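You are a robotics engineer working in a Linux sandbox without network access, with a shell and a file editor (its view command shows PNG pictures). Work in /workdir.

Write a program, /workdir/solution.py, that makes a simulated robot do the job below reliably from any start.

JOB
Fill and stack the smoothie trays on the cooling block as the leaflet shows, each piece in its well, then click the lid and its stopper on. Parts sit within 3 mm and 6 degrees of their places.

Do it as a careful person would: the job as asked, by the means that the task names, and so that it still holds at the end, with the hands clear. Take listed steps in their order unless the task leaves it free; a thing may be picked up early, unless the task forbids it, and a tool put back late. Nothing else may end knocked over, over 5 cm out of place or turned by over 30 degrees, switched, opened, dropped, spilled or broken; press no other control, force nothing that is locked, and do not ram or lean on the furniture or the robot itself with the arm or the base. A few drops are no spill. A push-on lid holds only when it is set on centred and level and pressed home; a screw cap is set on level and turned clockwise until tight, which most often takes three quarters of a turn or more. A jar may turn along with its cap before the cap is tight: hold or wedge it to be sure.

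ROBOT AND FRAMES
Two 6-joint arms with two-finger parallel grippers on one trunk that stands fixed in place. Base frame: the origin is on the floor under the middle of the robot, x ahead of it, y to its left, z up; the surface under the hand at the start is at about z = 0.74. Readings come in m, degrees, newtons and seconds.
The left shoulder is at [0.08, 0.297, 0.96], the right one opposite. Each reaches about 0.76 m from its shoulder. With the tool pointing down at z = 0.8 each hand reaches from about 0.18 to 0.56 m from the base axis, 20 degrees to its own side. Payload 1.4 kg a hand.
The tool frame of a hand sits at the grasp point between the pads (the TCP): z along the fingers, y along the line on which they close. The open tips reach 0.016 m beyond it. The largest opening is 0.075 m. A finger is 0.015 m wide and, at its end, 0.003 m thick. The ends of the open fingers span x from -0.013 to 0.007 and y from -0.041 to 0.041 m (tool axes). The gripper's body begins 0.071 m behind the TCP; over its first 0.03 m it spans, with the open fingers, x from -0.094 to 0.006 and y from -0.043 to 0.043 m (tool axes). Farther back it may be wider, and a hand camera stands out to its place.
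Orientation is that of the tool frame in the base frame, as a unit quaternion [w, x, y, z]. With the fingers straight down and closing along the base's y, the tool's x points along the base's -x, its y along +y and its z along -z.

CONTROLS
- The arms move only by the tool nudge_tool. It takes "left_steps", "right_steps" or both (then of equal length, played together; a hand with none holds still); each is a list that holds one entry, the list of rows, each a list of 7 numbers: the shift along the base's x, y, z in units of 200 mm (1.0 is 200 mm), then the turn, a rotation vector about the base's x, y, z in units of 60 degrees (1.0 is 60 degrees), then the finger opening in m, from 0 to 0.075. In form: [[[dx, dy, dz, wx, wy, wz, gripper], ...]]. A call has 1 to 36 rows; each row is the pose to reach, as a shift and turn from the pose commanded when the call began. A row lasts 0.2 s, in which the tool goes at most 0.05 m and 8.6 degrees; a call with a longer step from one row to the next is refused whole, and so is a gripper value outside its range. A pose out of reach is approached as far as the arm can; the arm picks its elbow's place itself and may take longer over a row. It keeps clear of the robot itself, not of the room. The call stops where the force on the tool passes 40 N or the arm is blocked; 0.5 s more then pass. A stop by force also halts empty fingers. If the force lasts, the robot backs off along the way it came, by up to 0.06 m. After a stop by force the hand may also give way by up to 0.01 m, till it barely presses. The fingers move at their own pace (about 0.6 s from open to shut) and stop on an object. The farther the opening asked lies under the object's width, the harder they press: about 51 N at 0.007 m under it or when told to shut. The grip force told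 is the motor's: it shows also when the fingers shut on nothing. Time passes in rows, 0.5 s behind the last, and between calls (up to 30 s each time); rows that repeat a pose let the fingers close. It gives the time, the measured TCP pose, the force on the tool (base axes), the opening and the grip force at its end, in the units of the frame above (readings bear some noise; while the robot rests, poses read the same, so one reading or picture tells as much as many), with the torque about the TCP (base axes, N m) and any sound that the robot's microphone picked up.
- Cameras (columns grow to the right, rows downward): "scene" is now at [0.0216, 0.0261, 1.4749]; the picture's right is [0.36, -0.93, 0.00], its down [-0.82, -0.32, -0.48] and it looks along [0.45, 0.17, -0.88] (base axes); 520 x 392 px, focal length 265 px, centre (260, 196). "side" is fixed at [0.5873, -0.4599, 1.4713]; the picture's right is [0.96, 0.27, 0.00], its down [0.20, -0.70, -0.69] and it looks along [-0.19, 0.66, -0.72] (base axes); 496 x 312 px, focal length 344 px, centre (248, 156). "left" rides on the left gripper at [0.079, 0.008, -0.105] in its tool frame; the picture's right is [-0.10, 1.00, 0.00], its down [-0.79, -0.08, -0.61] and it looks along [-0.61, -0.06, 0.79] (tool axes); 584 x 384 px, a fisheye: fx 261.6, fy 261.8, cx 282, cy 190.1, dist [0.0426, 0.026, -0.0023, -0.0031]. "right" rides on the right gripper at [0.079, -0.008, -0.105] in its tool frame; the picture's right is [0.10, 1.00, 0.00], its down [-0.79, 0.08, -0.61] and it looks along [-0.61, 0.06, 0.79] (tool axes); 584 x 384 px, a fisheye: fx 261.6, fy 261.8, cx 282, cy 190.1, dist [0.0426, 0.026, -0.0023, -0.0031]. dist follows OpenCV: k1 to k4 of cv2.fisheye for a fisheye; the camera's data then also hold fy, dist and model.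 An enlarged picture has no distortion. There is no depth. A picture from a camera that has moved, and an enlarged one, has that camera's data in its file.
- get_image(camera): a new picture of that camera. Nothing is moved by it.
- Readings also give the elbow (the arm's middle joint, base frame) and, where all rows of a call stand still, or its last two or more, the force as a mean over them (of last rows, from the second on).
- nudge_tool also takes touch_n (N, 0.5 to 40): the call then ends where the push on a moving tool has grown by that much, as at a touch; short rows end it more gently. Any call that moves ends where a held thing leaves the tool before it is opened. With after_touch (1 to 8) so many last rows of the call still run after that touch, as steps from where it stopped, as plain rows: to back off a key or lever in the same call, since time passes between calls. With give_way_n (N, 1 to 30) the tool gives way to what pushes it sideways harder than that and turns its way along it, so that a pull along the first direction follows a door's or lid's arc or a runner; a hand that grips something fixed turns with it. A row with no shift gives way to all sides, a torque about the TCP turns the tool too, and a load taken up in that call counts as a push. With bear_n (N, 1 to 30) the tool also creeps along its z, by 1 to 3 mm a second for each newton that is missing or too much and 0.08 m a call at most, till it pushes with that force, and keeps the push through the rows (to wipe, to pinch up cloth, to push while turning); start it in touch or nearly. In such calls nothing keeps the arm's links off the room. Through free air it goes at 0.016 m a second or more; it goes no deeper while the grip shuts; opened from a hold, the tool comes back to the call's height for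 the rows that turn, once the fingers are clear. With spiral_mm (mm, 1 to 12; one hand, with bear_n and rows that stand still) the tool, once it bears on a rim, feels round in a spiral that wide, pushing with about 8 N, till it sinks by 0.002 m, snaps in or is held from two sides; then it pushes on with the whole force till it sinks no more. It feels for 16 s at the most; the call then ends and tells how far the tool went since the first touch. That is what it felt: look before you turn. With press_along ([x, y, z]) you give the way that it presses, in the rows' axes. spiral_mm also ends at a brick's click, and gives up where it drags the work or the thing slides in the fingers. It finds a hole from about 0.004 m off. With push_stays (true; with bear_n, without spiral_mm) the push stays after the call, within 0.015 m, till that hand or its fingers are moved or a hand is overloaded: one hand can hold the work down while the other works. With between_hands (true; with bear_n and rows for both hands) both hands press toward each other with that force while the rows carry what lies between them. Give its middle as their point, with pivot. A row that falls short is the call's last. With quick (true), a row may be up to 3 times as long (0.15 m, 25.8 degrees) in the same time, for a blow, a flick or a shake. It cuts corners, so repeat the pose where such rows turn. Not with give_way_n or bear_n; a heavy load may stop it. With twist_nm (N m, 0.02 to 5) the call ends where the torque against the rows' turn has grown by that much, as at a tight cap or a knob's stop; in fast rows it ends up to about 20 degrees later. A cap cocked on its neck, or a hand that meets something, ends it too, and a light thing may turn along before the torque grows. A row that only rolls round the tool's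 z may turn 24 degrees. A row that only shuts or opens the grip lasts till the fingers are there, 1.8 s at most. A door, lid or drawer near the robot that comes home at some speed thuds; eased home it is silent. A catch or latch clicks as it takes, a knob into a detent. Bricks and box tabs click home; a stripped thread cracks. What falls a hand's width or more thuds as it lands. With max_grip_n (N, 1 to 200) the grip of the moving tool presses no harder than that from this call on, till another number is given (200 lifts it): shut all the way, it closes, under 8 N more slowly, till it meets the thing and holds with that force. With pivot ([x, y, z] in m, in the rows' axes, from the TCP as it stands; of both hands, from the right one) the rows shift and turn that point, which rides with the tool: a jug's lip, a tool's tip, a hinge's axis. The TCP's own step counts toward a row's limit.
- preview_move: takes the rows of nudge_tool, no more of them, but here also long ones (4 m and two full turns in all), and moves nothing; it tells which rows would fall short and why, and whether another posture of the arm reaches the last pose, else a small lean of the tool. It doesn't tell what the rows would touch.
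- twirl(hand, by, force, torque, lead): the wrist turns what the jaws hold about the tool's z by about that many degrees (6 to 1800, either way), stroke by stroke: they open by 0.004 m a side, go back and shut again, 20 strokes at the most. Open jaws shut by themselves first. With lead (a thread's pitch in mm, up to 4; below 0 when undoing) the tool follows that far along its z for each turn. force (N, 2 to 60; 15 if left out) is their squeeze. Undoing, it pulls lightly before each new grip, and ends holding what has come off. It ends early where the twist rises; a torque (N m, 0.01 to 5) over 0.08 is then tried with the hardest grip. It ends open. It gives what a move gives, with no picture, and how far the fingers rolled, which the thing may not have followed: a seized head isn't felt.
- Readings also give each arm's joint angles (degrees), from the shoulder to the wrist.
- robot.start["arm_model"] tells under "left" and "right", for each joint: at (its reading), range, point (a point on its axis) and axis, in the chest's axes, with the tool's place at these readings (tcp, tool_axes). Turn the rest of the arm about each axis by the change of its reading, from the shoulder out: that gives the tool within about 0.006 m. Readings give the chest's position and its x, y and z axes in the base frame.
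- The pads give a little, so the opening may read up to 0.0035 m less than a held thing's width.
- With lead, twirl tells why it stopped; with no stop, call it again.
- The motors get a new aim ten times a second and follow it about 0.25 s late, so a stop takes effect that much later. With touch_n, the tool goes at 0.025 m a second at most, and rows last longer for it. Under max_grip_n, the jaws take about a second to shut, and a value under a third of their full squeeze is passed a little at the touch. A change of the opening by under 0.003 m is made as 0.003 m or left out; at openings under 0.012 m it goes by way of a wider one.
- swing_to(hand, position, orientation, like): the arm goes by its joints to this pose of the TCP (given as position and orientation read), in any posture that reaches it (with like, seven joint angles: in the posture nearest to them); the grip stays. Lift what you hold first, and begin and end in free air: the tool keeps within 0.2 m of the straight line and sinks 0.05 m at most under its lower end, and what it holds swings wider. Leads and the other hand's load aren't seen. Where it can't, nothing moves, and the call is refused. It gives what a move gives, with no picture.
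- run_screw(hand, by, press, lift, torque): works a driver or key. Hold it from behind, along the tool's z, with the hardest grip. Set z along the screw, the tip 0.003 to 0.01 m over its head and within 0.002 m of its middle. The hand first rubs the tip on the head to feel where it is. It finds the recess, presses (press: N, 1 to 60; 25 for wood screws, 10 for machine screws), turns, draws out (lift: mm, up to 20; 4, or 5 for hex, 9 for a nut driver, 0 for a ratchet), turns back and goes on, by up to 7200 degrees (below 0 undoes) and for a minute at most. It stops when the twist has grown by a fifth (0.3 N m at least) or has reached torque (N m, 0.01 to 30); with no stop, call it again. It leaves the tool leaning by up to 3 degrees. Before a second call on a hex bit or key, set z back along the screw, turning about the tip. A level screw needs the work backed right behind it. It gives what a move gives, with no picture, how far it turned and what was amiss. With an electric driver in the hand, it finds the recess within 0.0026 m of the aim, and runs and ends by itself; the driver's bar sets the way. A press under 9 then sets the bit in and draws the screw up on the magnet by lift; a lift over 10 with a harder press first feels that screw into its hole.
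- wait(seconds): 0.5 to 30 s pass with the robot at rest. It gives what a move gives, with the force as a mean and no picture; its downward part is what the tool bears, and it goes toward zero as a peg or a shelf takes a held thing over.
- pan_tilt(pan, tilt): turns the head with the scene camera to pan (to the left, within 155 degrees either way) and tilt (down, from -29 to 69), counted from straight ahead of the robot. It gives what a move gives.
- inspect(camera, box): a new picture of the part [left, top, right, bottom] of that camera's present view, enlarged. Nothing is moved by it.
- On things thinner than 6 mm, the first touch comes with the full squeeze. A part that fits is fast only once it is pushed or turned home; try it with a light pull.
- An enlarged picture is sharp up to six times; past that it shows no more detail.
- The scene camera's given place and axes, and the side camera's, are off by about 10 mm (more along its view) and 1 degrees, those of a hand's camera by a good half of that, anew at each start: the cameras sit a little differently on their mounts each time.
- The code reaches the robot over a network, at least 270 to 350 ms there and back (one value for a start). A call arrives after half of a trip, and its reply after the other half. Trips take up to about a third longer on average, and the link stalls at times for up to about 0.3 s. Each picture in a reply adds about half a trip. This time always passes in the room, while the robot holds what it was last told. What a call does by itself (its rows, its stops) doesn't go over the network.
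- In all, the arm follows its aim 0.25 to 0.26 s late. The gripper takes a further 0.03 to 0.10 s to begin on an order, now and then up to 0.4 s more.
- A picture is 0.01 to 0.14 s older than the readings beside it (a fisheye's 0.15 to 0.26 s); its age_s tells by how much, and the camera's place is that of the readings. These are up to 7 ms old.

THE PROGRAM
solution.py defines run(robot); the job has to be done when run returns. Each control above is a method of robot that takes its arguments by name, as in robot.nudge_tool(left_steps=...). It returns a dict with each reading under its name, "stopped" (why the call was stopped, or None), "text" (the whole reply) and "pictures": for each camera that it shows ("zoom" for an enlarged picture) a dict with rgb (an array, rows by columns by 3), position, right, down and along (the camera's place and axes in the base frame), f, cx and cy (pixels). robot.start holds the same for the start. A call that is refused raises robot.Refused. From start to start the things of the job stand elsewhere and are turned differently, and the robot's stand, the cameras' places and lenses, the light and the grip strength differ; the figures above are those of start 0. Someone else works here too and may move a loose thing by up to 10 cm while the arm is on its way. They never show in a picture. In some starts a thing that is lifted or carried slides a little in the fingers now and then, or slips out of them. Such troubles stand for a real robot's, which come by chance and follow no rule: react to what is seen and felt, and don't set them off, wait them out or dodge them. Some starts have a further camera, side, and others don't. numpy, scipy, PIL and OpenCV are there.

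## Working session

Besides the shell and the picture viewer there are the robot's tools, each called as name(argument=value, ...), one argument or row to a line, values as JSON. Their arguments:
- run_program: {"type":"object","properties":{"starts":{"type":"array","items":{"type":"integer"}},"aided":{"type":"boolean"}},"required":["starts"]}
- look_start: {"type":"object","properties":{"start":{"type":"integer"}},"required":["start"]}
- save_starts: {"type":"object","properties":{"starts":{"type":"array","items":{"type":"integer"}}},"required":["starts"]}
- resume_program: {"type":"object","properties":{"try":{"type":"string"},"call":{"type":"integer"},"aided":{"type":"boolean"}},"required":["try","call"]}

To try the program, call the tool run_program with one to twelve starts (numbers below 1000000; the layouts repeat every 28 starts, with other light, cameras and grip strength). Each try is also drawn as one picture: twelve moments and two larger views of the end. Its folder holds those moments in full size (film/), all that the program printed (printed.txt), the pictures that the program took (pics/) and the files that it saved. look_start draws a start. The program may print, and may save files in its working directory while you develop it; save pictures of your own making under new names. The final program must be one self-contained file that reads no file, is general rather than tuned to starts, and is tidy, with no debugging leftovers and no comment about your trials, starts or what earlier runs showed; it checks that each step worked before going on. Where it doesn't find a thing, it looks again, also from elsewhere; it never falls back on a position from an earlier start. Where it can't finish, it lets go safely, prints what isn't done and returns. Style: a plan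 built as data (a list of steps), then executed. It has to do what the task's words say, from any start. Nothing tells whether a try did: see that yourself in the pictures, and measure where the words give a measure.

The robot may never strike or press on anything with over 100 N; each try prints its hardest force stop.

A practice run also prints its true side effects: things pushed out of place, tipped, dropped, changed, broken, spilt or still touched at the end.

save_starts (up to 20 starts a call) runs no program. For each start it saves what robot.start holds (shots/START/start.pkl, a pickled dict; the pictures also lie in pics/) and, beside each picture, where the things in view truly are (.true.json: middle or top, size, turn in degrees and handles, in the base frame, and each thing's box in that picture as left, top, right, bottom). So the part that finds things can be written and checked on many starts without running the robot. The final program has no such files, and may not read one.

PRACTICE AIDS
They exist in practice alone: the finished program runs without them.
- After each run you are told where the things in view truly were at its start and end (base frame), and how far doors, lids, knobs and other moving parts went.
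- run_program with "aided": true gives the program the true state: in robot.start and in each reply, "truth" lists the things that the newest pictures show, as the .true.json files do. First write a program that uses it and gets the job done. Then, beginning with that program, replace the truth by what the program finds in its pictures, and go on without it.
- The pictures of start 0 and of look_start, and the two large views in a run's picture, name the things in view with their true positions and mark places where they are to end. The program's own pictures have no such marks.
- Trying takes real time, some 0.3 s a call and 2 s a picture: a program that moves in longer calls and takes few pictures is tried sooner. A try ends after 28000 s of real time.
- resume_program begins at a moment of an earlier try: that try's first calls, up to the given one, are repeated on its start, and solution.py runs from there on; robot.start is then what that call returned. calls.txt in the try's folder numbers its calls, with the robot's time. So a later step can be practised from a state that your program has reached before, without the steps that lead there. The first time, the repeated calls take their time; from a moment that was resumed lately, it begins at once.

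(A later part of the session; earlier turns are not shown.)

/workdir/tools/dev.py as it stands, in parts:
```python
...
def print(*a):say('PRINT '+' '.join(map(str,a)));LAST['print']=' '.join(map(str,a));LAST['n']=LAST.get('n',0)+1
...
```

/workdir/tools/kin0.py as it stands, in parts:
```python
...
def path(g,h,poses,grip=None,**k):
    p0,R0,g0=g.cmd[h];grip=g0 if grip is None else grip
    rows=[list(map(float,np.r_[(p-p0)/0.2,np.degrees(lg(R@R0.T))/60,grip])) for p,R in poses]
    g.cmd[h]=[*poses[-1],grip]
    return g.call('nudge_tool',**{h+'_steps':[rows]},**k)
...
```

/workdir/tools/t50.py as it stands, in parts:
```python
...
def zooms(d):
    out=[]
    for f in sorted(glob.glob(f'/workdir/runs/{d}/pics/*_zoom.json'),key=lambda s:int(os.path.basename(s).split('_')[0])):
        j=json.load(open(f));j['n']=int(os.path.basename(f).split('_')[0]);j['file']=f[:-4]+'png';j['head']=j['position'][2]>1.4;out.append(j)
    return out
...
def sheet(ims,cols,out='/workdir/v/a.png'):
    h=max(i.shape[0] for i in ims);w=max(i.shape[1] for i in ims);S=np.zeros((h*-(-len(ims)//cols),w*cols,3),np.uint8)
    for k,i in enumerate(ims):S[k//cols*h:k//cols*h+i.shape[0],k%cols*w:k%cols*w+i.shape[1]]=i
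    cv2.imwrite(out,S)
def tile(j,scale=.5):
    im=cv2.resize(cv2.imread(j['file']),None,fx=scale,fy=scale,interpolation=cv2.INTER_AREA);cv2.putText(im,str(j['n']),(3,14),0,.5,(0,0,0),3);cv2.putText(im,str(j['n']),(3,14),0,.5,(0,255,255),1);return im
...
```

run_program(
  starts=[35024,36425,37826,39227,40628,42029,43430,44831,46232,47633,49034,50435],
)

```text
start 35024: the program ran to its end; ended at 2821 s after 1437 calls; force stops 0; side effects: none; picture: runs/075_start35024/film.png
truly, at the start (base frame, m): cooling block middle [0.391, 0.153, 0.755], turned 168.0 degrees; yellow freezer tray middle [0.525, 0.52, 0.768], turned -90.0 degrees; banana round middle [0.382, -0.186, 0.76], turned 10.0 degrees; banana round middle [0.379, -0.128, 0.76], turned 13.0 degrees; banana round middle [0.382, -0.071, 0.76], turned 11.0 degrees; large date middle [0.436, -0.049, 0.758], turned 141.0 degrees; large date middle [0.273, -0.074, 0.748], turned -99.0 degrees; green freezer tray middle [0.49, 0.332, 0.768], turned 0.0 degrees; banana round middle [0.272, -0.162, 0.755], turned 12.0 degrees; dried apricot middle [0.327, -0.13, 0.758], turned -10.0 degrees; banana round middle [0.437, -0.25, 0.76], turned -100.0 degrees; brazil nut middle [0.563, -0.257, 0.758], turned -132.0 degrees; brazil nut middle [0.447, 0.031, 0.751], turned 93.0 degrees; pink freezer tray middle [0.352, 0.546, 0.768], turned 177.0 degrees; dried apricot middle [0.324, -0.074, 0.758], turned -18.0 degrees; banana round middle [0.326, -0.184, 0.76], turned -11.0 degrees
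truly, at the end (base frame, m): cooling block middle [0.391, 0.153, 0.755], turned 168.0 degrees; yellow freezer tray middle [0.39, 0.154, 0.783], turned 168.0 degrees; banana round middle [0.39, 0.155, 0.844], turned 34.0 degrees; banana round middle [0.345, 0.19, 0.782], turned -13.0 degrees; banana round middle [0.39, 0.154, 0.782], turned 34.0 degrees; large date middle [0.444, 0.171, 0.78], turned 169.0 degrees; large date middle [0.334, 0.137, 0.842], turned -11.0 degrees; green freezer tray middle [0.389, 0.154, 0.814], turned -12.0 degrees; banana round middle [0.344, 0.191, 0.813], turned 58.0 degrees; dried apricot middle [0.434, 0.117, 0.842], turned -58.0 degrees; banana round middle [0.435, 0.118, 0.813], turned -46.0 degrees; brazil nut middle [0.335, 0.137, 0.811], turned 168.0 degrees; brazil nut middle [0.444, 0.173, 0.811], turned -10.0 degrees; pink freezer tray middle [0.389, 0.154, 0.845], turned 168.0 degrees; dried apricot middle [0.343, 0.191, 0.842], turned -100.0 degrees; banana round middle [0.437, 0.115, 0.782], turned 42.0 degrees
banana in the yellow tray (middle): the banana is no longer where it was
date in the pink tray (long 1): the date is not in the hand as it should be
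date in the pink tray (long 2): the date is not in the hand as it should be
lid on the pink tray: the lid did not click
lid on the pink tray: the lid did not click
All steps are done.

start 36425: the program ran to its end; ended at 1888 s after 1019 calls; force stops 0; side effects: none; picture: runs/075_start36425/film.png
truly, at the start (base frame, m): cooling block middle [0.463, 0.236, 0.755], turned -87.0 degrees; yellow freezer tray middle [0.514, 0.62, 0.768], turned -92.0 degrees; banana round middle [0.382, -0.087, 0.76], turned 10.0 degrees; banana round middle [0.379, -0.029, 0.76], turned 13.0 degrees; banana round middle [0.382, 0.028, 0.76], turned 11.0 degrees; large date middle [0.434, -0.03, 0.758], turned -8.0 degrees; large date middle [0.435, 0.027, 0.758], turned 0.0 degrees; green freezer tray middle [0.407, 0.416, 0.768], turned 175.0 degrees; banana round middle [0.382, 0.082, 0.76], turned 11.0 degrees; dried apricot middle [0.327, -0.031, 0.758], turned -10.0 degrees; banana round middle [0.336, -0.152, 0.76], turned 83.0 degrees; brazil nut middle [0.435, -0.14, 0.758], turned -1.0 degrees; brazil nut middle [0.436, -0.088, 0.758], turned 1.0 degrees; pink freezer tray middle [0.354, 0.625, 0.768], turned -92.0 degrees; dried apricot middle [0.324, 0.026, 0.758], turned -18.0 degrees; banana round middle [0.275, -0.089, 0.755], turned 173.0 degrees
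truly, at the end (base frame, m): cooling block middle [0.463, 0.236, 0.755], turned -87.0 degrees; yellow freezer tray middle [0.462, 0.236, 0.783], turned -88.0 degrees; banana round middle [0.437, 0.182, 0.813], turned 58.0 degrees; banana round middle [0.486, 0.289, 0.782], turned 2.0 degrees; banana round middle [0.439, 0.184, 0.782], turned 37.0 degrees; large date middle [0.431, 0.284, 0.842], turned -86.0 degrees; large date middle [0.494, 0.187, 0.78], turned -88.0 degrees; green freezer tray middle [0.462, 0.236, 0.814], turned 92.0 degrees; banana round middle [0.462, 0.236, 0.782], turned 55.0 degrees; dried apricot middle [0.487, 0.288, 0.842], turned 133.0 degrees; banana round middle [0.462, 0.235, 0.844], turned 131.0 degrees; brazil nut middle [0.493, 0.187, 0.811], turned 93.0 degrees; brazil nut middle [0.43, 0.285, 0.811], turned -88.0 degrees; pink freezer tray middle [0.462, 0.235, 0.845], turned -88.0 degrees; dried apricot middle [0.438, 0.182, 0.842], turned 64.0 degrees; banana round middle [0.487, 0.289, 0.813], turned -11.0 degrees
All steps are done.

start 37826: the program ran to its end; ended at 2528 s after 1291 calls; force stops 0; side effects: none; picture: runs/075_start37826/film.png
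truly, at the start (base frame, m): cooling block middle [0.443, 0.186, 0.755], turned -151.0 degrees; yellow freezer tray middle [0.539, 0.569, 0.768], turned 43.0 degrees; banana round middle [0.332, -0.136, 0.76], turned 10.0 degrees; banana round middle [0.329, -0.078, 0.76], turned 13.0 degrees; banana round middle [0.332, -0.021, 0.76], turned 11.0 degrees; large date middle [0.384, -0.08, 0.758], turned -8.0 degrees; large date middle [0.385, -0.023, 0.758], turned 0.0 degrees; green freezer tray middle [0.44, 0.382, 0.768], turned 0.0 degrees; banana round middle [0.332, 0.032, 0.76], turned 11.0 degrees; dried apricot middle [0.223, -0.147, 0.752], turned 93.0 degrees; banana round middle [0.213, -0.196, 0.755], turned 94.0 degrees; brazil nut middle [0.403, -0.192, 0.758], turned 38.0 degrees; brazil nut middle [0.576, -0.237, 0.749], turned 40.0 degrees; pink freezer tray middle [0.315, 0.57, 0.768], turned -90.0 degrees; dried apricot middle [0.274, -0.024, 0.758], turned -18.0 degrees; banana round middle [0.212, -0.08, 0.755], turned -114.0 degrees
truly, at the end (base frame, m): cooling block middle [0.443, 0.186, 0.755], turned -151.0 degrees; yellow freezer tray middle [0.443, 0.187, 0.783], turned 29.0 degrees; banana round middle [0.384, 0.186, 0.813], turned 51.0 degrees; banana round middle [0.501, 0.19, 0.782], turned -12.0 degrees; banana round middle [0.385, 0.185, 0.782], turned -62.0 degrees; large date middle [0.472, 0.236, 0.842], turned 30.0 degrees; large date middle [0.414, 0.137, 0.78], turned 30.0 degrees; green freezer tray middle [0.443, 0.188, 0.814], turned 29.0 degrees; banana round middle [0.443, 0.188, 0.782], turned 62.0 degrees; dried apricot middle [0.502, 0.187, 0.842], turned 159.0 degrees; banana round middle [0.443, 0.187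, 0.844], turned -110.0 degrees; brazil nut middle [0.472, 0.238, 0.811], turned -152.0 degrees; brazil nut middle [0.412, 0.139, 0.811], turned 29.0 degrees; pink freezer tray middle [0.442, 0.187, 0.845], turned -151.0 degrees; dried apricot middle [0.384, 0.185, 0.842], turned 25.0 degrees; banana round middle [0.501, 0.19, 0.813], turned 161.0 degrees
banana in the yellow tray (round 1): the banana is no longer where it was
nut in the green tray (long 2): no steady grasp was found for the nut
All steps are done.

start 39227: the program ran to its end; ended at 2504 s after 1309 calls; force stops 0; side effects: none; picture: runs/075_start39227/film.png
truly, at the start (base frame, m): cooling block middle [0.52, 0.118, 0.755], turned 5.0 degrees; yellow freezer tray middle [0.66, 0.515, 0.768], turned -36.0 degrees; banana round middle [0.432, -0.187, 0.76], turned 10.0 degrees; banana round middle [0.429, -0.129, 0.76], turned 13.0 degrees; banana round middle [0.485, -0.015, 0.76], turned -148.0 degrees; large date middle [0.491, -0.138, 0.758], turned 164.0 degrees; large date middle [0.449, -0.073, 0.758], turned -83.0 degrees; green freezer tray middle [0.54, 0.332, 0.768], turned 0.0 degrees; banana round middle [0.403, -0.026, 0.76], turned -21.0 degrees; dried apricot middle [0.377, -0.131, 0.758], turned -10.0 degrees; banana round middle [0.376, -0.24, 0.76], turned -16.0 degrees; brazil nut middle [0.485, -0.24, 0.758], turned -1.0 degrees; brazil nut middle [0.486, -0.188, 0.758], turned 1.0 degrees; pink freezer tray middle [0.415, 0.52, 0.768], turned -90.0 degrees; dried apricot middle [0.346, -0.061, 0.758], turned -44.0 degrees; banana round middle [0.376, -0.184, 0.76], turned -11.0 degrees
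truly, at the end (base frame, m): cooling block middle [0.52, 0.118, 0.755], turned 5.0 degrees; yellow freezer tray middle [0.52, 0.118, 0.783], turned 5.0 degrees; banana round middle [0.518, 0.119, 0.844], turned 22.0 degrees; banana round middle [0.573, 0.097, 0.782], turned 30.0 degrees; banana round middle [0.465, 0.141, 0.782], turned 116.0 degrees; large date middle [0.565, 0.151, 0.842], turned -173.0 degrees; large date middle [0.568, 0.152, 0.78], turned 6.0 degrees; green freezer tray middle [0.519, 0.118, 0.814], turned 5.0 degrees; banana round middle [0.519, 0.118, 0.782], turned 0.0 degrees; dried apricot middle [0.519, 0.118, 0.811], turned 5.0 degrees; banana round middle [0.572, 0.096, 0.813], turned -43.0 degrees; brazil nut middle [0.566, 0.151, 0.811], turned 5.0 degrees; brazil nut middle [0.471, 0.084, 0.811], turned -175.0 degrees; pink freezer tray middle [0.519, 0.118, 0.845], turned -175.0 degrees; dried apricot middle [0.572, 0.097, 0.842], turned -37.0 degrees; banana round middle [0.464, 0.141, 0.813], turned -36.0 degrees
banana in the yellow tray (middle): the banana is no longer where it was
apricot in the pink tray (round 2): the fingers did not close on the apricot
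All steps are done.

start 40628: the program ran to its end; ended at 2128 s after 1164 calls; force stops 0; side effects: none; picture: runs/075_start40628/film.png
truly, at the start (base frame, m): cooling block middle [0.481, 0.289, 0.755], turned 6.0 degrees; yellow freezer tray middle [0.525, 0.67, 0.768], turned -90.0 degrees; banana round middle [0.382, -0.037, 0.76], turned 10.0 degrees; banana round middle [0.379, 0.021, 0.76], turned 13.0 degrees; banana round middle [0.433, 0.181, 0.75], turned 22.0 degrees; large date middle [0.577, -0.119, 0.758], turned -48.0 degrees; large date middle [0.435, 0.077, 0.758], turned 0.0 degrees; green freezer tray middle [0.49, 0.482, 0.768], turned 0.0 degrees; banana round middle [0.373, 0.18, 0.75], turned 97.0 degrees; dried apricot middle [0.275, -0.037, 0.752], turned -99.0 degrees; banana round middle [0.326, -0.09, 0.76], turned -16.0 degrees; brazil nut middle [0.433, 0.032, 0.758], turned 80.0 degrees; brazil nut middle [0.445, -0.025, 0.758], turned -106.0 degrees; pink freezer tray middle [0.365, 0.67, 0.768], turned -90.0 degrees; dried apricot middle [0.285, 0.185, 0.748], turned -95.0 degrees; banana round middle [0.326, -0.034, 0.76], turned -11.0 degrees
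truly, at the end (base frame, m): cooling block middle [0.481, 0.289, 0.755], turned 6.0 degrees; yellow freezer tray middle [0.481, 0.288, 0.783], turned -174.0 degrees; banana round middle [0.427, 0.309, 0.813], turned 99.0 degrees; banana round middle [0.535, 0.267, 0.782], turned 66.0 degrees; banana round middle [0.481, 0.289, 0.782], turned 118.0 degrees; large date middle [0.434, 0.256, 0.842], turned 5.0 degrees; large date middle [0.529, 0.321, 0.78], turned 6.0 degrees; green freezer tray middle [0.481, 0.288, 0.814], turned 6.0 degrees; banana round middle [0.426, 0.309, 0.782], turned 82.0 degrees; dried apricot middle [0.426, 0.311, 0.842], turned -64.0 degrees; banana round middle [0.482, 0.289, 0.844], turned 31.0 degrees; brazil nut middle [0.527, 0.322, 0.811], turned -174.0 degrees; brazil nut middle [0.435, 0.253, 0.811], turned 7.0 degrees; pink freezer tray middle [0.481, 0.289, 0.845], turned -174.0 degrees; dried apricot middle [0.48, 0.289, 0.811], turned -105.0 degrees; banana round middle [0.535, 0.267, 0.813], turned 62.0 degrees
date in the yellow tray (long 2): the date did not get down into its well
banana in the green tray (round 1): the banana is no longer where it was
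All steps are done.

start 42029: the program ran to its end; ended at 2052 s after 1038 calls; force stops 0; side effects: none; picture: runs/075_start42029/film.png
truly, at the start (base frame, m): cooling block middle [0.485, 0.276, 0.755], turned -94.0 degrees; yellow freezer tray middle [0.58, 0.669, 0.768], turned -119.0 degrees; banana round middle [0.382, -0.037, 0.76], turned 10.0 degrees; banana round middle [0.436, -0.035, 0.76], turned -153.0 degrees; banana round middle [0.343, 0.076, 0.76], turned 33.0 degrees; large date middle [0.434, 0.02, 0.758], turned -8.0 degrees; large date middle [0.435, 0.077, 0.758], turned 0.0 degrees; green freezer tray middle [0.484, 0.479, 0.768], turned 2.0 degrees; banana round middle [0.382, 0.132, 0.76], turned 11.0 degrees; dried apricot middle [0.35, 0.023, 0.758], turned 163.0 degrees; banana round middle [0.326, -0.09, 0.76], turned -16.0 degrees; brazil nut middle [0.435, -0.09, 0.758], turned -1.0 degrees; brazil nut middle [0.618, -0.125, 0.754], turned 131.0 degrees; pink freezer tray middle [0.352, 0.704, 0.768], turned -78.0 degrees; dried apricot middle [0.276, 0.079, 0.753], turned 5.0 degrees; banana round middle [0.326, -0.034, 0.76], turned -11.0 degrees
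truly, at the end (base frame, m): cooling block middle [0.485, 0.276, 0.755], turned -94.0 degrees; yellow freezer tray middle [0.485, 0.276, 0.783], turned -94.0 degrees; banana round middle [0.516, 0.326, 0.813], turned 74.0 degrees; banana round middle [0.516, 0.326, 0.782], turned -119.0 degrees; banana round middle [0.453, 0.225, 0.782], turned 107.0 degrees; large date middle [0.51, 0.225, 0.78], turned -93.0 degrees; large date middle [0.46, 0.329, 0.78], turned 86.0 degrees; green freezer tray middle [0.485, 0.276, 0.814], turned -94.0 degrees; banana round middle [0.484, 0.276, 0.782], turned 40.0 degrees; dried apricot middle [0.454, 0.226, 0.842], turned -148.0 degrees; banana round middle [0.484, 0.276, 0.844], turned -150.0 degrees; brazil nut middle [0.51, 0.225, 0.811], turned -94.0 degrees; brazil nut middle [0.458, 0.327, 0.811], turned -95.0 degrees; pink freezer tray middle [0.485, 0.276, 0.845], turned -94.0 degrees; dried apricot middle [0.516, 0.326, 0.842], turned 88.0 degrees; banana round middle [0.453, 0.227, 0.813], turned 40.0 degrees
nut in the green tray (long 2): no steady grasp was found for the nut
nut in the green tray (long 2): the fingers did not get round the nut
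nut in the green tray (long 2): the fingers did not get round the nut
All steps are done.

start 43430: the program ran to its end; ended at 2552 s after 1309 calls; force stops 0; side effects: none; picture: runs/075_start43430/film.png
truly, at the start (base frame, m): cooling block middle [0.48, 0.178, 0.755], turned -89.0 degrees; yellow freezer tray middle [0.575, 0.57, 0.768], turned -90.0 degrees; banana round middle [0.432, -0.137, 0.76], turned 10.0 degrees; banana round middle [0.429, -0.079, 0.76], turned 13.0 degrees; banana round middle [0.432, -0.022, 0.76], turned 11.0 degrees; large date middle [0.325, -0.136, 0.748], turned -89.0 degrees; large date middle [0.483, -0.126, 0.758], turned 104.0 degrees; green freezer tray middle [0.393, 0.363, 0.768], turned -8.0 degrees; banana round middle [0.324, 0.071, 0.75], turned -22.0 degrees; dried apricot middle [0.377, -0.081, 0.758], turned -10.0 degrees; banana round middle [0.343, -0.207, 0.76], turned 114.0 degrees; brazil nut middle [0.485, -0.19, 0.758], turned -1.0 degrees; brazil nut middle [0.603, -0.209, 0.758], turned 152.0 degrees; pink freezer tray middle [0.415, 0.57, 0.768], turned -90.0 degrees; dried apricot middle [0.323, -0.003, 0.752], turned 67.0 degrees; banana round middle [0.426, 0.043, 0.76], turned 2.0 degrees
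truly, at the end (base frame, m): cooling block middle [0.48, 0.178, 0.755], turned -89.0 degrees; yellow freezer tray middle [0.479, 0.179, 0.783], turned -90.0 degrees; banana round middle [0.506, 0.231, 0.813], turned 90.0 degrees; banana round middle [0.452, 0.127, 0.813], turned 69.0 degrees; banana round middle [0.506, 0.232, 0.782], turned 60.0 degrees; large date middle [0.507, 0.13, 0.842], turned 91.0 degrees; large date middle [0.508, 0.129, 0.78], turned -89.0 degrees; green freezer tray middle [0.478, 0.179, 0.814], turned -90.0 degrees; banana round middle [0.452, 0.126, 0.782], turned 18.0 degrees; dried apricot middle [0.452, 0.126, 0.842], turned 31.0 degrees; banana round middle [0.478, 0.178, 0.844], turned 141.0 degrees; brazil nut middle [0.45, 0.228, 0.811], turned -89.0 degrees; brazil nut middle [0.507, 0.129, 0.811], turned 90.0 degrees; pink freezer tray middle [0.478, 0.178, 0.845], turned -90.0 degrees; dried apricot middle [0.478, 0.179, 0.811], turned -63.0 degrees; banana round middle [0.48, 0.178, 0.782], turned 38.0 degrees
date in the pink tray (long 2): the date is not in the hand as it should be
All steps are done.

start 44831: the program ran to its end; ended at 2329 s after 1192 calls; force stops 0; side effects: none; picture: runs/075_start44831/film.png
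truly, at the start (base frame, m): cooling block middle [0.449, 0.176, 0.755], turned 176.0 degrees; yellow freezer tray middle [0.564, 0.562, 0.768], turned 164.0 degrees; banana round middle [0.382, -0.136, 0.76], turned 10.0 degrees; banana round middle [0.272, -0.096, 0.755], turned 158.0 degrees; banana round middle [0.382, -0.021, 0.76], turned 11.0 degrees; large date middle [0.434, -0.08, 0.758], turned -8.0 degrees; large date middle [0.435, -0.023, 0.758], turned 0.0 degrees; green freezer tray middle [0.49, 0.382, 0.768], turned 0.0 degrees; banana round middle [0.382, 0.032, 0.76], turned 11.0 degrees; dried apricot middle [0.327, -0.08, 0.758], turned -10.0 degrees; banana round middle [0.297, -0.184, 0.76], turned -11.0 degrees; brazil nut middle [0.435, -0.19, 0.758], turned -1.0 degrees; brazil nut middle [0.436, -0.138, 0.758], turned 1.0 degrees; pink freezer tray middle [0.325, 0.633, 0.768], turned -81.0 degrees; dried apricot middle [0.324, -0.024, 0.758], turned -18.0 degrees; banana round middle [0.326, -0.134, 0.76], turned -11.0 degrees
truly, at the end (base frame, m): cooling block middle [0.448, 0.177, 0.755], turned 176.0 degrees; yellow freezer tray middle [0.448, 0.177, 0.783], turned 176.0 degrees; banana round middle [0.445, 0.176, 0.844], turned 46.0 degrees; banana round middle [0.497, 0.146, 0.813], turned -76.0 degrees; banana round middle [0.498, 0.147, 0.782], turned 136.0 degrees; large date middle [0.499, 0.202, 0.842], turned -4.0 degrees; large date middle [0.5, 0.203, 0.78], turned -4.0 degrees; green freezer tray middle [0.447, 0.177, 0.814], turned -4.0 degrees; banana round middle [0.448, 0.177, 0.782], turned 50.0 degrees; dried apricot middle [0.497, 0.145, 0.842], turned -126.0 degrees; banana round middle [0.396, 0.207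, 0.813], turned -33.0 degrees; brazil nut middle [0.498, 0.204, 0.811], turned 176.0 degrees; brazil nut middle [0.395, 0.152, 0.811], turned 176.0 degrees; pink freezer tray middle [0.447, 0.176, 0.845], turned 176.0 degrees; dried apricot middle [0.397, 0.207, 0.842], turned -11.0 degrees; banana round middle [0.397, 0.207, 0.782], turned -9.0 degrees
nut in the green tray (long 1): the nut is no longer where it was
All steps are done.

start 46232: the program ran to its end; ended at 2536 s after 1319 calls; force stops 0; side effects: none; picture: runs/075_start46232/film.png
truly, at the start (base frame, m): cooling block middle [0.511, 0.14, 0.755], turned -29.0 degrees; yellow freezer tray middle [0.619, 0.513, 0.768], turned 74.0 degrees; banana round middle [0.432, -0.186, 0.76], turned 10.0 degrees; banana round middle [0.429, -0.128, 0.76], turned 13.0 degrees; banana round middle [0.432, -0.071, 0.76], turned 11.0 degrees; large date middle [0.484, -0.13, 0.758], turned -8.0 degrees; large date middle [0.485, -0.073, 0.758], turned 0.0 degrees; green freezer tray middle [0.54, 0.332, 0.768], turned 0.0 degrees; banana round middle [0.432, -0.018, 0.76], turned 11.0 degrees; dried apricot middle [0.377, -0.13, 0.758], turned -10.0 degrees; banana round middle [0.325, -0.254, 0.755], turned -100.0 degrees; brazil nut middle [0.485, -0.239, 0.758], turned -1.0 degrees; brazil nut middle [0.539, -0.249, 0.758], turned 44.0 degrees; pink freezer tray middle [0.377, 0.515, 0.768], turned -99.0 degrees; dried apricot middle [0.355, -0.068, 0.758], turned 161.0 degrees; banana round middle [0.489, -0.182, 0.76], turned -96.0 degrees
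truly, at the end (base frame, m): cooling block middle [0.511, 0.14, 0.755], turned -29.0 degrees; yellow freezer tray middle [0.511, 0.139, 0.783], turned -29.0 degrees; banana round middle [0.542, 0.091, 0.813], turned 37.0 degrees; banana round middle [0.543, 0.089, 0.782], turned 83.0 degrees; banana round middle [0.479, 0.189, 0.782], turned 115.0 degrees; large date middle [0.453, 0.139, 0.842], turned 150.0 degrees; large date middle [0.453, 0.138, 0.78], turned -30.0 degrees; green freezer tray middle [0.511, 0.138, 0.814], turned -30.0 degrees; banana round middle [0.512, 0.139, 0.782], turned 39.0 degrees; dried apricot middle [0.48, 0.187, 0.842], turned 88.0 degrees; banana round middle [0.478, 0.189, 0.813], turned 40.0 degrees; brazil nut middle [0.568, 0.14, 0.811], turned 150.0 degrees; brazil nut middle [0.453, 0.138, 0.811], turned 150.0 degrees; pink freezer tray middle [0.511, 0.139, 0.845], turned 150.0 degrees; dried apricot middle [0.511, 0.139, 0.811], turned -162.0 degrees; banana round middle [0.509, 0.139, 0.844], turned -49.0 degrees
nut in the green tray (long 2): the fingers did not get round the nut
apricot in the pink tray (round 2): the apricot can't be put down as it is held
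All steps are done.

start 47633: the program ran to its end; ended at 2768 s after 1426 calls; force stops 0; side effects: none; picture: runs/075_start47633/film.png
truly, at the start (base frame, m): cooling block middle [0.511, 0.288, 0.755], turned -179.0 degrees; yellow freezer tray middle [0.636, 0.669, 0.768], turned -121.0 degrees; banana round middle [0.432, -0.036, 0.76], turned 10.0 degrees; banana round middle [0.429, 0.022, 0.76], turned 13.0 degrees; banana round middle [0.432, 0.079, 0.76], turned 11.0 degrees; large date middle [0.489, 0.004, 0.758], turned -170.0 degrees; large date middle [0.537, -0.066, 0.758], turned 115.0 degrees; green freezer tray middle [0.531, 0.441, 0.768], turned -8.0 degrees; banana round middle [0.432, 0.132, 0.76], turned 11.0 degrees; dried apricot middle [0.327, 0.02, 0.753], turned 120.0 degrees; banana round middle [0.323, -0.118, 0.755], turned 36.0 degrees; brazil nut middle [0.485, -0.089, 0.758], turned -1.0 degrees; brazil nut middle [0.486, -0.038, 0.758], turned 1.0 degrees; pink freezer tray middle [0.432, 0.673, 0.768], turned 109.0 degrees; dried apricot middle [0.374, 0.076, 0.758], turned -18.0 degrees; banana round middle [0.376, -0.034, 0.76], turned -11.0 degrees
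truly, at the end (base frame, m): cooling block middle [0.509, 0.288, 0.755], turned -179.0 degrees; yellow freezer tray middle [0.509, 0.288, 0.783], turned -179.0 degrees; banana round middle [0.458, 0.314, 0.813], turned 94.0 degrees; banana round middle [0.561, 0.261, 0.813], turned 53.0 degrees; banana round middle [0.456, 0.314, 0.782], turned -3.0 degrees; large date middle [0.46, 0.258, 0.842], turned -179.0 degrees; large date middle [0.559, 0.317, 0.842], turned -178.0 degrees; green freezer tray middle [0.509, 0.288, 0.814], turned 1.0 degrees; banana round middle [0.508, 0.288, 0.782], turned 30.0 degrees; dried apricot middle [0.457, 0.314, 0.842], turned -84.0 degrees; banana round middle [0.509, 0.288, 0.844], turned -161.0 degrees; brazil nut middle [0.559, 0.318, 0.811], turned -1.0 degrees; brazil nut middle [0.461, 0.258, 0.811], turned 1.0 degrees; pink freezer tray middle [0.509, 0.288, 0.845], turned 1.0 degrees; dried apricot middle [0.51, 0.288, 0.811], turned 101.0 degrees; banana round middle [0.56, 0.262, 0.782], turned 43.0 degrees
nut in the green tray (long 2): the left arm did not get there: stopped in row 4 (left hand): the held thing left the tool; the commanded pose is now the measured one
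date in the pink tray (long 1): the fingers did not close on the date
date in the pink tray (long 1): no steady grasp was found for the date
date in the pink tray (long 1): the fingers did not close on the date
All steps are done.

start 49034: the program ran to its end; ended at 2214 s after 1108 calls; force stops 0; side effects: none; picture: runs/075_start49034/film.png
truly, at the start (base frame, m): cooling block middle [0.339, 0.123, 0.755], turned -170.0 degrees; yellow freezer tray middle [0.453, 0.503, 0.768], turned -90.0 degrees; banana round middle [0.332, -0.187, 0.76], turned 10.0 degrees; banana round middle [0.421, -0.257, 0.76], turned -120.0 degrees; banana round middle [0.332, -0.072, 0.76], turned 11.0 degrees; large date middle [0.278, -0.05, 0.758], turned 160.0 degrees; large date middle [0.38, -0.103, 0.758], turned -79.0 degrees; green freezer tray middle [0.417, 0.315, 0.768], turned 0.0 degrees; banana round middle [0.332, -0.018, 0.76], turned 11.0 degrees; dried apricot middle [0.277, -0.131, 0.758], turned -10.0 degrees; banana round middle [0.276, -0.24, 0.76], turned -16.0 degrees; brazil nut middle [0.332, -0.26, 0.758], turned 116.0 degrees; brazil nut middle [0.386, -0.188, 0.758], turned 1.0 degrees; pink freezer tray middle [0.293, 0.504, 0.768], turned -90.0 degrees; dried apricot middle [0.222, -0.105, 0.751], turned 56.0 degrees; banana round middle [0.276, -0.184, 0.76], turned -11.0 degrees
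truly, at the end (base frame, m): cooling block middle [0.339, 0.123, 0.755], turned -170.0 degrees; yellow freezer tray middle [0.338, 0.122, 0.783], turned -171.0 degrees; banana round middle [0.284, 0.139, 0.813], turned 45.0 degrees; banana round middle [0.34, 0.122, 0.844], turned -50.0 degrees; banana round middle [0.283, 0.139, 0.782], turned 130.0 degrees; large date middle [0.294, 0.085, 0.78], turned -170.0 degrees; large date middle [0.383, 0.158, 0.842], turned 10.0 degrees; green freezer tray middle [0.339, 0.122, 0.814], turned 9.0 degrees; banana round middle [0.338, 0.122, 0.782], turned -59.0 degrees; dried apricot middle [0.34, 0.123, 0.811], turned -87.0 degrees; banana round middle [0.395, 0.103, 0.813], turned -41.0 degrees; brazil nut middle [0.295, 0.086, 0.811], turned -171.0 degrees; brazil nut middle [0.384, 0.159, 0.811], turned 8.0 degrees; pink freezer tray middle [0.339, 0.121, 0.845], turned -171.0 degrees; dried apricot middle [0.283, 0.142, 0.842], turned 7.0 degrees; banana round middle [0.394, 0.104, 0.782], turned -17.0 degrees
lid on the pink tray: the lid did not click
All steps are done.

start 50435: the program ran to its end; ended at 2394 s after 1186 calls; force stops 0; side effects: none; picture: runs/075_start50435/film.png
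truly, at the start (base frame, m): cooling block middle [0.534, 0.237, 0.755], turned -83.0 degrees; yellow freezer tray middle [0.616, 0.614, 0.768], turned 155.0 degrees; banana round middle [0.432, -0.086, 0.76], turned 10.0 degrees; banana round middle [0.455, -0.031, 0.76], turned 54.0 degrees; banana round middle [0.432, 0.029, 0.76], turned 11.0 degrees; large date middle [0.361, 0.033, 0.758], turned 25.0 degrees; large date middle [0.641, -0.165, 0.758], turned 102.0 degrees; green freezer tray middle [0.54, 0.432, 0.768], turned 0.0 degrees; banana round middle [0.428, 0.114, 0.76], turned -84.0 degrees; dried apricot middle [0.377, -0.03, 0.758], turned -10.0 degrees; banana round middle [0.376, -0.14, 0.76], turned -16.0 degrees; brazil nut middle [0.557, -0.121, 0.758], turned -97.0 degrees; brazil nut middle [0.319, -0.144, 0.749], turned -59.0 degrees; pink freezer tray middle [0.415, 0.62, 0.768], turned -90.0 degrees; dried apricot middle [0.504, -0.147, 0.758], turned -133.0 degrees; banana round middle [0.5, 0.023, 0.76], turned 89.0 degrees
truly, at the end (base frame, m): cooling block middle [0.532, 0.238, 0.755], turned -82.0 degrees; yellow freezer tray middle [0.532, 0.238, 0.783], turned 97.0 degrees; banana round middle [0.553, 0.292, 0.813], turned 62.0 degrees; banana round middle [0.553, 0.292, 0.782], turned 109.0 degrees; banana round middle [0.512, 0.183, 0.782], turned 23.0 degrees; large date middle [0.566, 0.191, 0.78], turned 97.0 degrees; large date middle [0.569, 0.19, 0.842], turned -85.0 degrees; green freezer tray middle [0.533, 0.237, 0.814], turned -83.0 degrees; banana round middle [0.533, 0.236, 0.844], turned 141.0 degrees; dried apricot middle [0.512, 0.181, 0.842], turned 31.0 degrees; banana round middle [0.514, 0.181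, 0.813], turned 16.0 degrees; brazil nut middle [0.567, 0.191, 0.811], turned 97.0 degrees; brazil nut middle [0.497, 0.282, 0.811], turned 97.0 degrees; pink freezer tray middle [0.533, 0.236, 0.845], turned -83.0 degrees; dried apricot middle [0.552, 0.291, 0.842], turned -55.0 degrees; banana round middle [0.531, 0.237, 0.782], turned 111.0 degrees
All steps are done.
```

```bash
cd /workdir; ls runs/075_start35024 runs/075_start35024/film | head -40; cat tools/t50.py; cat tools/t60.py; ls tools
```

```text
runs/075_start35024:
calls.txt
film
film.png
pics
printed.txt
solution.py

runs/075_start35024/film:
00_0s.png
01_72s.png
02_136s.png
03_273s.png
04_430s.png
05_739s.png
06_918s.png
07_1263s.png
08_1554s.png
09_2124s.png
10_2482s.png
11_2821s.png
from t19 import *
import json,os
def zooms(d):
    out=[]
    for f in sorted(glob.glob(f'/workdir/runs/{d}/pics/*_zoom.json'),key=lambda s:int(os.path.basename(s).split('_')[0])):
        j=json.load(open(f));j['n']=int(os.path.basename(f).split('_')[0]);j['file']=f[:-4]+'png';j['head']=j['position'][2]>1.4;out.append(j)
    return out
def load(j):return dict(j,rgb=cv2.imread(j['file'])[...,::-1].copy())
def proj(j,p):
    v=np.atleast_2d(p)-j['position'];return np.c_[v@j['right'],v@j['down']]/(v@j['along'])[:,None]*j['f']+[j['cx'],j['cy']]
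def sheet(ims,cols,out='/workdir/v/a.png'):
    h=max(i.shape[0] for i in ims);w=max(i.shape[1] for i in ims);S=np.zeros((h*-(-len(ims)//cols),w*cols,3),np.uint8)
    for k,i in enumerate(ims):S[k//cols*h:k//cols*h+i.shape[0],k%cols*w:k%cols*w+i.shape[1]]=i
    cv2.imwrite(out,S)
def tile(j,scale=.5):
    im=cv2.resize(cv2.imread(j['file']),None,fx=scale,fy=scale,interpolation=cv2.INTER_AREA);cv2.putText(im,str(j['n']),(3,14),0,.5,(0,0,0),3);cv2.putText(im,str(j['n']),(3,14),0,.5,(0,255,255),1);return im
def stackviews(d,place):
    Z_=[j for j in zooms(d) if j['head']];out=[]
    for j in Z_:
        u=proj(j,place)[0];sc=j['f']/norm(np.subtract(place,j['position']))
        if 1300<sc<2400 and abs(u[0]-260)<70 and abs(u[1]-210)<110:out.append(j)
    return out
from t19 import *
import os
def strict(d):
    """errors of every part from its place, counted from the block and from its own tray (last truth seen)"""
    C,N=notes(d);fl={};rel={}
    for c in C:
        T=c[2].get('truth') or []
        now={t['name'].split()[0]:t for t in T if t['size'][0]>.15}
        if 'cooling' not in now:continue
        B=level(now['cooling']['centre'],now['cooling']['yaw']*DEG)
        for i,tr in enumerate(TRAYS):
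            t=now.get(tr.split()[0])
            if not t:continue
            l=transform(inv(B),t['centre'])-[0,0,.028+.031*i]
            if norm(l)>.008:continue
            fl[tr]=l*1e3;P=level(t['centre'],t['yaw']*DEG)
            for wl,kind in FILLINGS[tr].items():
                for p in T:
                    s=np.array([*WELLS[wl],-.001 if kind=='banana' else -.003])
                    e=transform(inv(P),p['centre'])-s
                    if kind in p['name'] and norm(e)<.012:
                        flip=np.array([1,1,1]) if np.cos((t['yaw']-now['cooling']['yaw'])*DEG)>0 else np.array([-1,-1,1])
                        rel[tr,wl]=(norm(e)*1e3,norm(transform(inv(B),p['centre'])-s*flip-[0,0,.028+.031*i])*1e3)
    return fl,rel
if __name__=='__main__':
  for r in sys.argv[1:]:
    for p in sorted(glob.glob(f'runs/{r}_*')):
        d=os.path.basename(p);fl,rel=strict(d);R=np.array(list(rel.values())).reshape(-1,2)
        print(d,*[v[:2].round(1) for v in fl.values()],len(R),'own',np.median(R[:,0]).round(1),R[:,0].max().round(1),'block',np.median(R[:,1]).round(1),R[:,1].max().round(1),(R[:,1]>3).sum())
build.py
col.py
dev.py
e1.py
e2.py
e3.py
e4.py
e5.py
e6.py
e7.py
e8.py
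ed.py
grade.py
kin0.py
lib.py
lint.py
mont.py
r
rec.py
summ.py
t1.py
t10.py
t11.py
t12.py
t13.py
t14.py
t15.py
t16.py
t17.py
t18.py
t19.py
t2.py
t20.py
t21.py
t22.py
t23.py
t24.py
t25.py
t26.py
t27.py
t28.py
t29.py
t3.py
t30.py
t31.py
t32.py
t33.py
t34.py
t4.py
t40.py
t41.py
t42.py
t43.py
t44.py
t45.py
t46.py
t47.py
t5.py
t50.py
t51.py
t6.py
t60.py
t61.py
t62.py
t63.py
t64.py
t65.py
t7.py
t8.py
t9.py
v0.py
x1.py
x10.py
x11.py
x12.py
x2.py
x20.py
x21.py
x22.py
x23.py
x24.py
x25.py
x26.py
x27.py
x3.py
x4.py
x5.py
x6.py
x7.py
x8.py
x9.py
```

```bash
cd /workdir; cat > tools/t70.py <<'E'
import numpy as np,sys
W={"middle": (0, 0), "r1": (-0.052, 0.027), "r2": (0.052, -0.027),"l1": (0.050, 0.029), "l2": (-0.050, -0.029)}
def R(a):a=np.radians(a);return np.array([[np.cos(a),-np.sin(a)],[np.sin(a),np.cos(a)]])
def check(name,txt):
    """txt: 'kind x y z yaw; ...' in mm; kinds B(lock) Y G P b a d n"""
    T=[(w[0],np.array(list(map(float,w[1:])))) for w in (s.split() for s in txt.split(';'))]
    F={k:v for k,v in T if k in 'BYGP'};out=[]
    for k,v in T:
        if k in 'BYGP':continue
        t=F[min('YGP',key=lambda q:abs(F[q][2]-2-v[2]))];lv=[q for q in 'YGP' if F[q] is t][0]
        loc=R(-t[3])@(v[:2]-t[:2]);w=min(W,key=lambda w:np.linalg.norm(loc-np.array(W[w])*1e3))
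        yaw=abs((v[3]-t[3]+90)%180-90)*(k in 'dn')
        fb=R(-F['B'][3])@(v[:2]-F['B'][:2]);eb=min(np.linalg.norm(fb-np.array(W[q])*1e3) for q in W)
        out.append((np.linalg.norm(loc-np.array(W[w])*1e3),eb,yaw,lv+k+w))
    o=max(out);print(name,'own max %.1f %s'%(o[0],o[3]),'block max %.1f'%max(x[1] for x in out),'yaw',max(x[2] for x in out),'trays',[round(float(np.linalg.norm(F[q][:2]-F['B'][:2])),1) for q in 'YGP'],sorted(x[3][:2]+x[3][2] for x in out))
E
tools/r <<'E'
from t70 import *
check(35024,"B 391 153 755 168;Y 390 154 783 168;b 390 155 844 0;b 345 190 782 0;b 390 154 782 0;d 444 171 780 169;d 334 137 842 -11;G 389 154 814 -12;b 344 191 813 0;a 434 117 842 0;b 435 118 813 0;n 335 137 811 168;n 444 173 811 -10;P 389 154 845 168;a 343 191 842 0;b 437 115 782 0")
check(36425,"B 463 236 755 -87;Y 462 236 783 -88;b 437 182 813 0;b 486 289 782 0;b 439 184 782 0;d 431 284 842 -86;d 494 187 780 -88;G 462 236 814 92;b 462 236 782 0;a 487 288 842 0;b 462 235 844 0;n 493 187 811 93;n 430 285 811 -88;P 462 235 845 -88;a 438 182 842 0;b 487 289 813 0")
check(37826,"B 443 186 755 -151;Y 443 187 783 29;b 384 186 813 0;b 501 190 782 0;b 385 185 782 0;d 472 236 842 30;d 414 137 780 30;G 443 188 814 29;b 443 188 782 0;a 502 187 842 0;b 443 187 844 0;n 472 238 811 -152;n 412 139 811 29;P 442 187 845 -151;a 384 185 842 0;b 501 190 813 0")
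check(39227,"B 520 118 755 5;Y 520 118 783 5;b 518 119 844 0;b 573 97 782 0;b 465 141 782 0;d 565 151 842 -173;d 568 152 780 6;G 519 118 814 5;b 519 118 782 0;a 519 118 811 0;b 572 96 813 0;n 566 151 811 5;n 471 84 811 -175;P 519 118 845 -175;a 572 97 842 0;b 464 141 813 0")
check(40628,"B 481 289 755 6;Y 481 288 783 -174;b 427 309 813 0;b 535 267 782 0;b 481 289 782 0;d 434 256 842 5;d 529 321 780 6;G 481 288 814 6;b 426 309 782 0;a 426 311 842 0;b 482 289 844 0;n 527 322 811 -174;n 435 253 811 7;P 481 289 845 -174;a 480 289 811 0;b 535 267 813 0")
check(42029,"B 485 276 755 -94;Y 485 276 783 -94;b 516 326 813 0;b 516 326 782 0;b 453 225 782 0;d 510 225 780 -93;d 460 329 780 86;G 485 276 814 -94;b 484 276 782 0;a 454 226 842 0;b 484 276 844 0;n 510 225 811 -94;n 458 327 811 -95;P 485 276 845 -94;a 516 326 842 0;b 453 227 813 0")
check(43430,"B 480 178 755 -89;Y 479 179 783 -90;b 506 231 813 0;b 452 127 813 0;b 506 232 782 0;d 507 130 842 91;d 508 129 780 -89;G 478 179 814 -90;b 452 126 782 0;a 452 126 842 0;b 478 178 844 0;n 450 228 811 -89;n 507 129 811 90;P 478 178 845 -90;a 478 179 811 0;b 480 178 782 0")
check(44831,"B 448 177 755 176;Y 448 177 783 176;b 445 176 844 0;b 497 146 813 0;b 498 147 782 0;d 499 202 842 -4;d 500 203 780 -4;G 447 177 814 -4;b 448 177 782 0;a 497 145 842 0;b 396 207 813 0;n 498 204 811 176;n 395 152 811 176;P 447 176 845 176;a 397 207 842 0;b 397 207 782 0")
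check(46232,"B 511 140 755 -29;Y 511 139 783 -29;b 542 91 813 0;b 543 89 782 0;b 479 189 782 0;d 453 139 842 150;d 453 138 780 -30;G 511 138 814 -30;b 512 139 782 0;a 480 187 842 0;b 478 189 813 0;n 568 140 811 150;n 453 138 811 150;P 511 139 845 150;a 511 139 811 0;b 509 139 844 0")
check(47633,"B 509 288 755 -179;Y 509 288 783 -179;b 458 314 813 0;b 561 261 813 0;b 456 314 782 0;d 460 258 842 -179;d 559 317 842 -178;G 509 288 814 1;b 508 288 782 0;a 457 314 842 0;b 509 288 844 0;n 559 318 811 -1;n 461 258 811 1;P 509 288 845 1;a 510 288 811 0;b 560 262 782 0")
check(49034,"B 339 123 755 -170;Y 338 122 783 -171;b 284 139 813 0;b 340 122 844 0;b 283 139 782 0;d 294 85 780 -170;d 383 158 842 10;G 339 122 814 9;b 338 122 782 0;a 340 123 811 0;b 395 103 813 0;n 295 86 811 -171;n 384 159 811 8;P 339 121 845 -171;a 283 142 842 0;b 394 104 782 0")
check(50435,"B 532 238 755 -82;Y 532 238 783 97;b 553 292 813 0;b 553 292 782 0;b 512 183 782 0;d 566 191 780 97;d 569 190 842 -85;G 533 237 814 -83;b 533 236 844 0;a 512 181 842 0;b 514 181 813 0;n 567 191 811 97;n 497 282 811 97;P 533 236 845 -83;a 552 291 842 0;b 531 237 782 0")
E
tools/r <<'E'
from t50 import *
ims=[]
for d in sorted(glob.glob('/workdir/runs/075_*')):
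    z=[j for j in zooms(os.path.basename(d)) if j['head']][-1];im=tile(z,.95);cv2.putText(im,d[-5:],(380,16),0,.55,(0,0,255),2);ims.append(im)
sheet(ims,4)
E
```

```text
35024 own max 2.5 Ybr1 block max 2.9 yaw 2.0 trays [1.4, 2.2, 2.2] ['Gbr', 'Gbr', 'Gnl', 'Gnl', 'Par', 'Par', 'Pbm', 'Pdl', 'Ybm', 'Ybr', 'Ybr', 'Ydl']
36425 own max 2.4 Ybr2 block max 1.9 yaw 2.0 trays [1.0, 1.0, 1.4] ['Gbr', 'Gbr', 'Gnl', 'Gnl', 'Par', 'Par', 'Pbm', 'Pdl', 'Ybm', 'Ybr', 'Ybr', 'Ydl']
37826 own max 2.1 Par1 block max 2.9 yaw 1.0 trays [1.0, 2.0, 1.4] ['Gbr', 'Gbr', 'Gnl', 'Gnl', 'Par', 'Par', 'Pbm', 'Pdl', 'Ybm', 'Ybr', 'Ybr', 'Ydl']
39227 own max 1.8 Ybr2 block max 2.6 yaw 2.0 trays [0.0, 1.0, 1.0] ['Gam', 'Gbr', 'Gbr', 'Gnl', 'Gnl', 'Par', 'Pbm', 'Pdl', 'Ybm', 'Ybr', 'Ybr', 'Ydl']
40628 own max 1.7 Ydl2 block max 2.4 yaw 1.0 trays [1.0, 1.0, 0.0] ['Gam', 'Gbr', 'Gbr', 'Gnl', 'Gnl', 'Par', 'Pbm', 'Pdl', 'Ybm', 'Ybr', 'Ybr', 'Ydl']
42029 own max 1.8 Gnl2 block max 1.8 yaw 1.0 trays [0.0, 0.0, 0.0] ['Gbr', 'Gbr', 'Gnl', 'Gnl', 'Par', 'Par', 'Pbm', 'Ybm', 'Ybr', 'Ybr', 'Ydl', 'Ydl']
43430 own max 2.0 Pdl1 block max 3.2 yaw 1.0 trays [1.4, 2.2, 2.0] ['Gam', 'Gbr', 'Gbr', 'Gnl', 'Gnl', 'Par', 'Pbm', 'Pdl', 'Ybm', 'Ybr', 'Ybr', 'Ydl']
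44831 own max 2.0 Pbmiddle block max 3.2 yaw 0.0 trays [0.0, 1.0, 1.4] ['Gbr', 'Gbr', 'Gnl', 'Gnl', 'Par', 'Par', 'Pbm', 'Pdl', 'Ybm', 'Ybr', 'Ybr', 'Ydl']
46232 own max 2.4 Gbr2 block max 2.3 yaw 1.0 trays [1.0, 2.0, 1.0] ['Gam', 'Gbr', 'Gbr', 'Gnl', 'Gnl', 'Par', 'Pbm', 'Pdl', 'Ybm', 'Ybr', 'Ybr', 'Ydl']
47633 own max 1.5 Gnl2 block max 1.5 yaw 2.0 trays [0.0, 0.0, 0.0] ['Gam', 'Gbr', 'Gbr', 'Gnl', 'Gnl', 'Par', 'Pbm', 'Pdl', 'Pdl', 'Ybm', 'Ybr', 'Ybr']
49034 own max 2.5 Par2 block max 2.4 yaw 1.0 trays [1.4, 1.0, 2.0] ['Gam', 'Gbr', 'Gbr', 'Gnl', 'Gnl', 'Par', 'Pbm', 'Pdl', 'Ybm', 'Ybr', 'Ybr', 'Ydl']
50435 own max 1.8 Gbr2 block max 2.8 yaw 2.0 trays [0.0, 1.4, 2.2] ['Gbr', 'Gbr', 'Gnl', 'Gnl', 'Par', 'Par', 'Pbm', 'Pdl', 'Ybm', 'Ybr', 'Ybr', 'Ydl']
```

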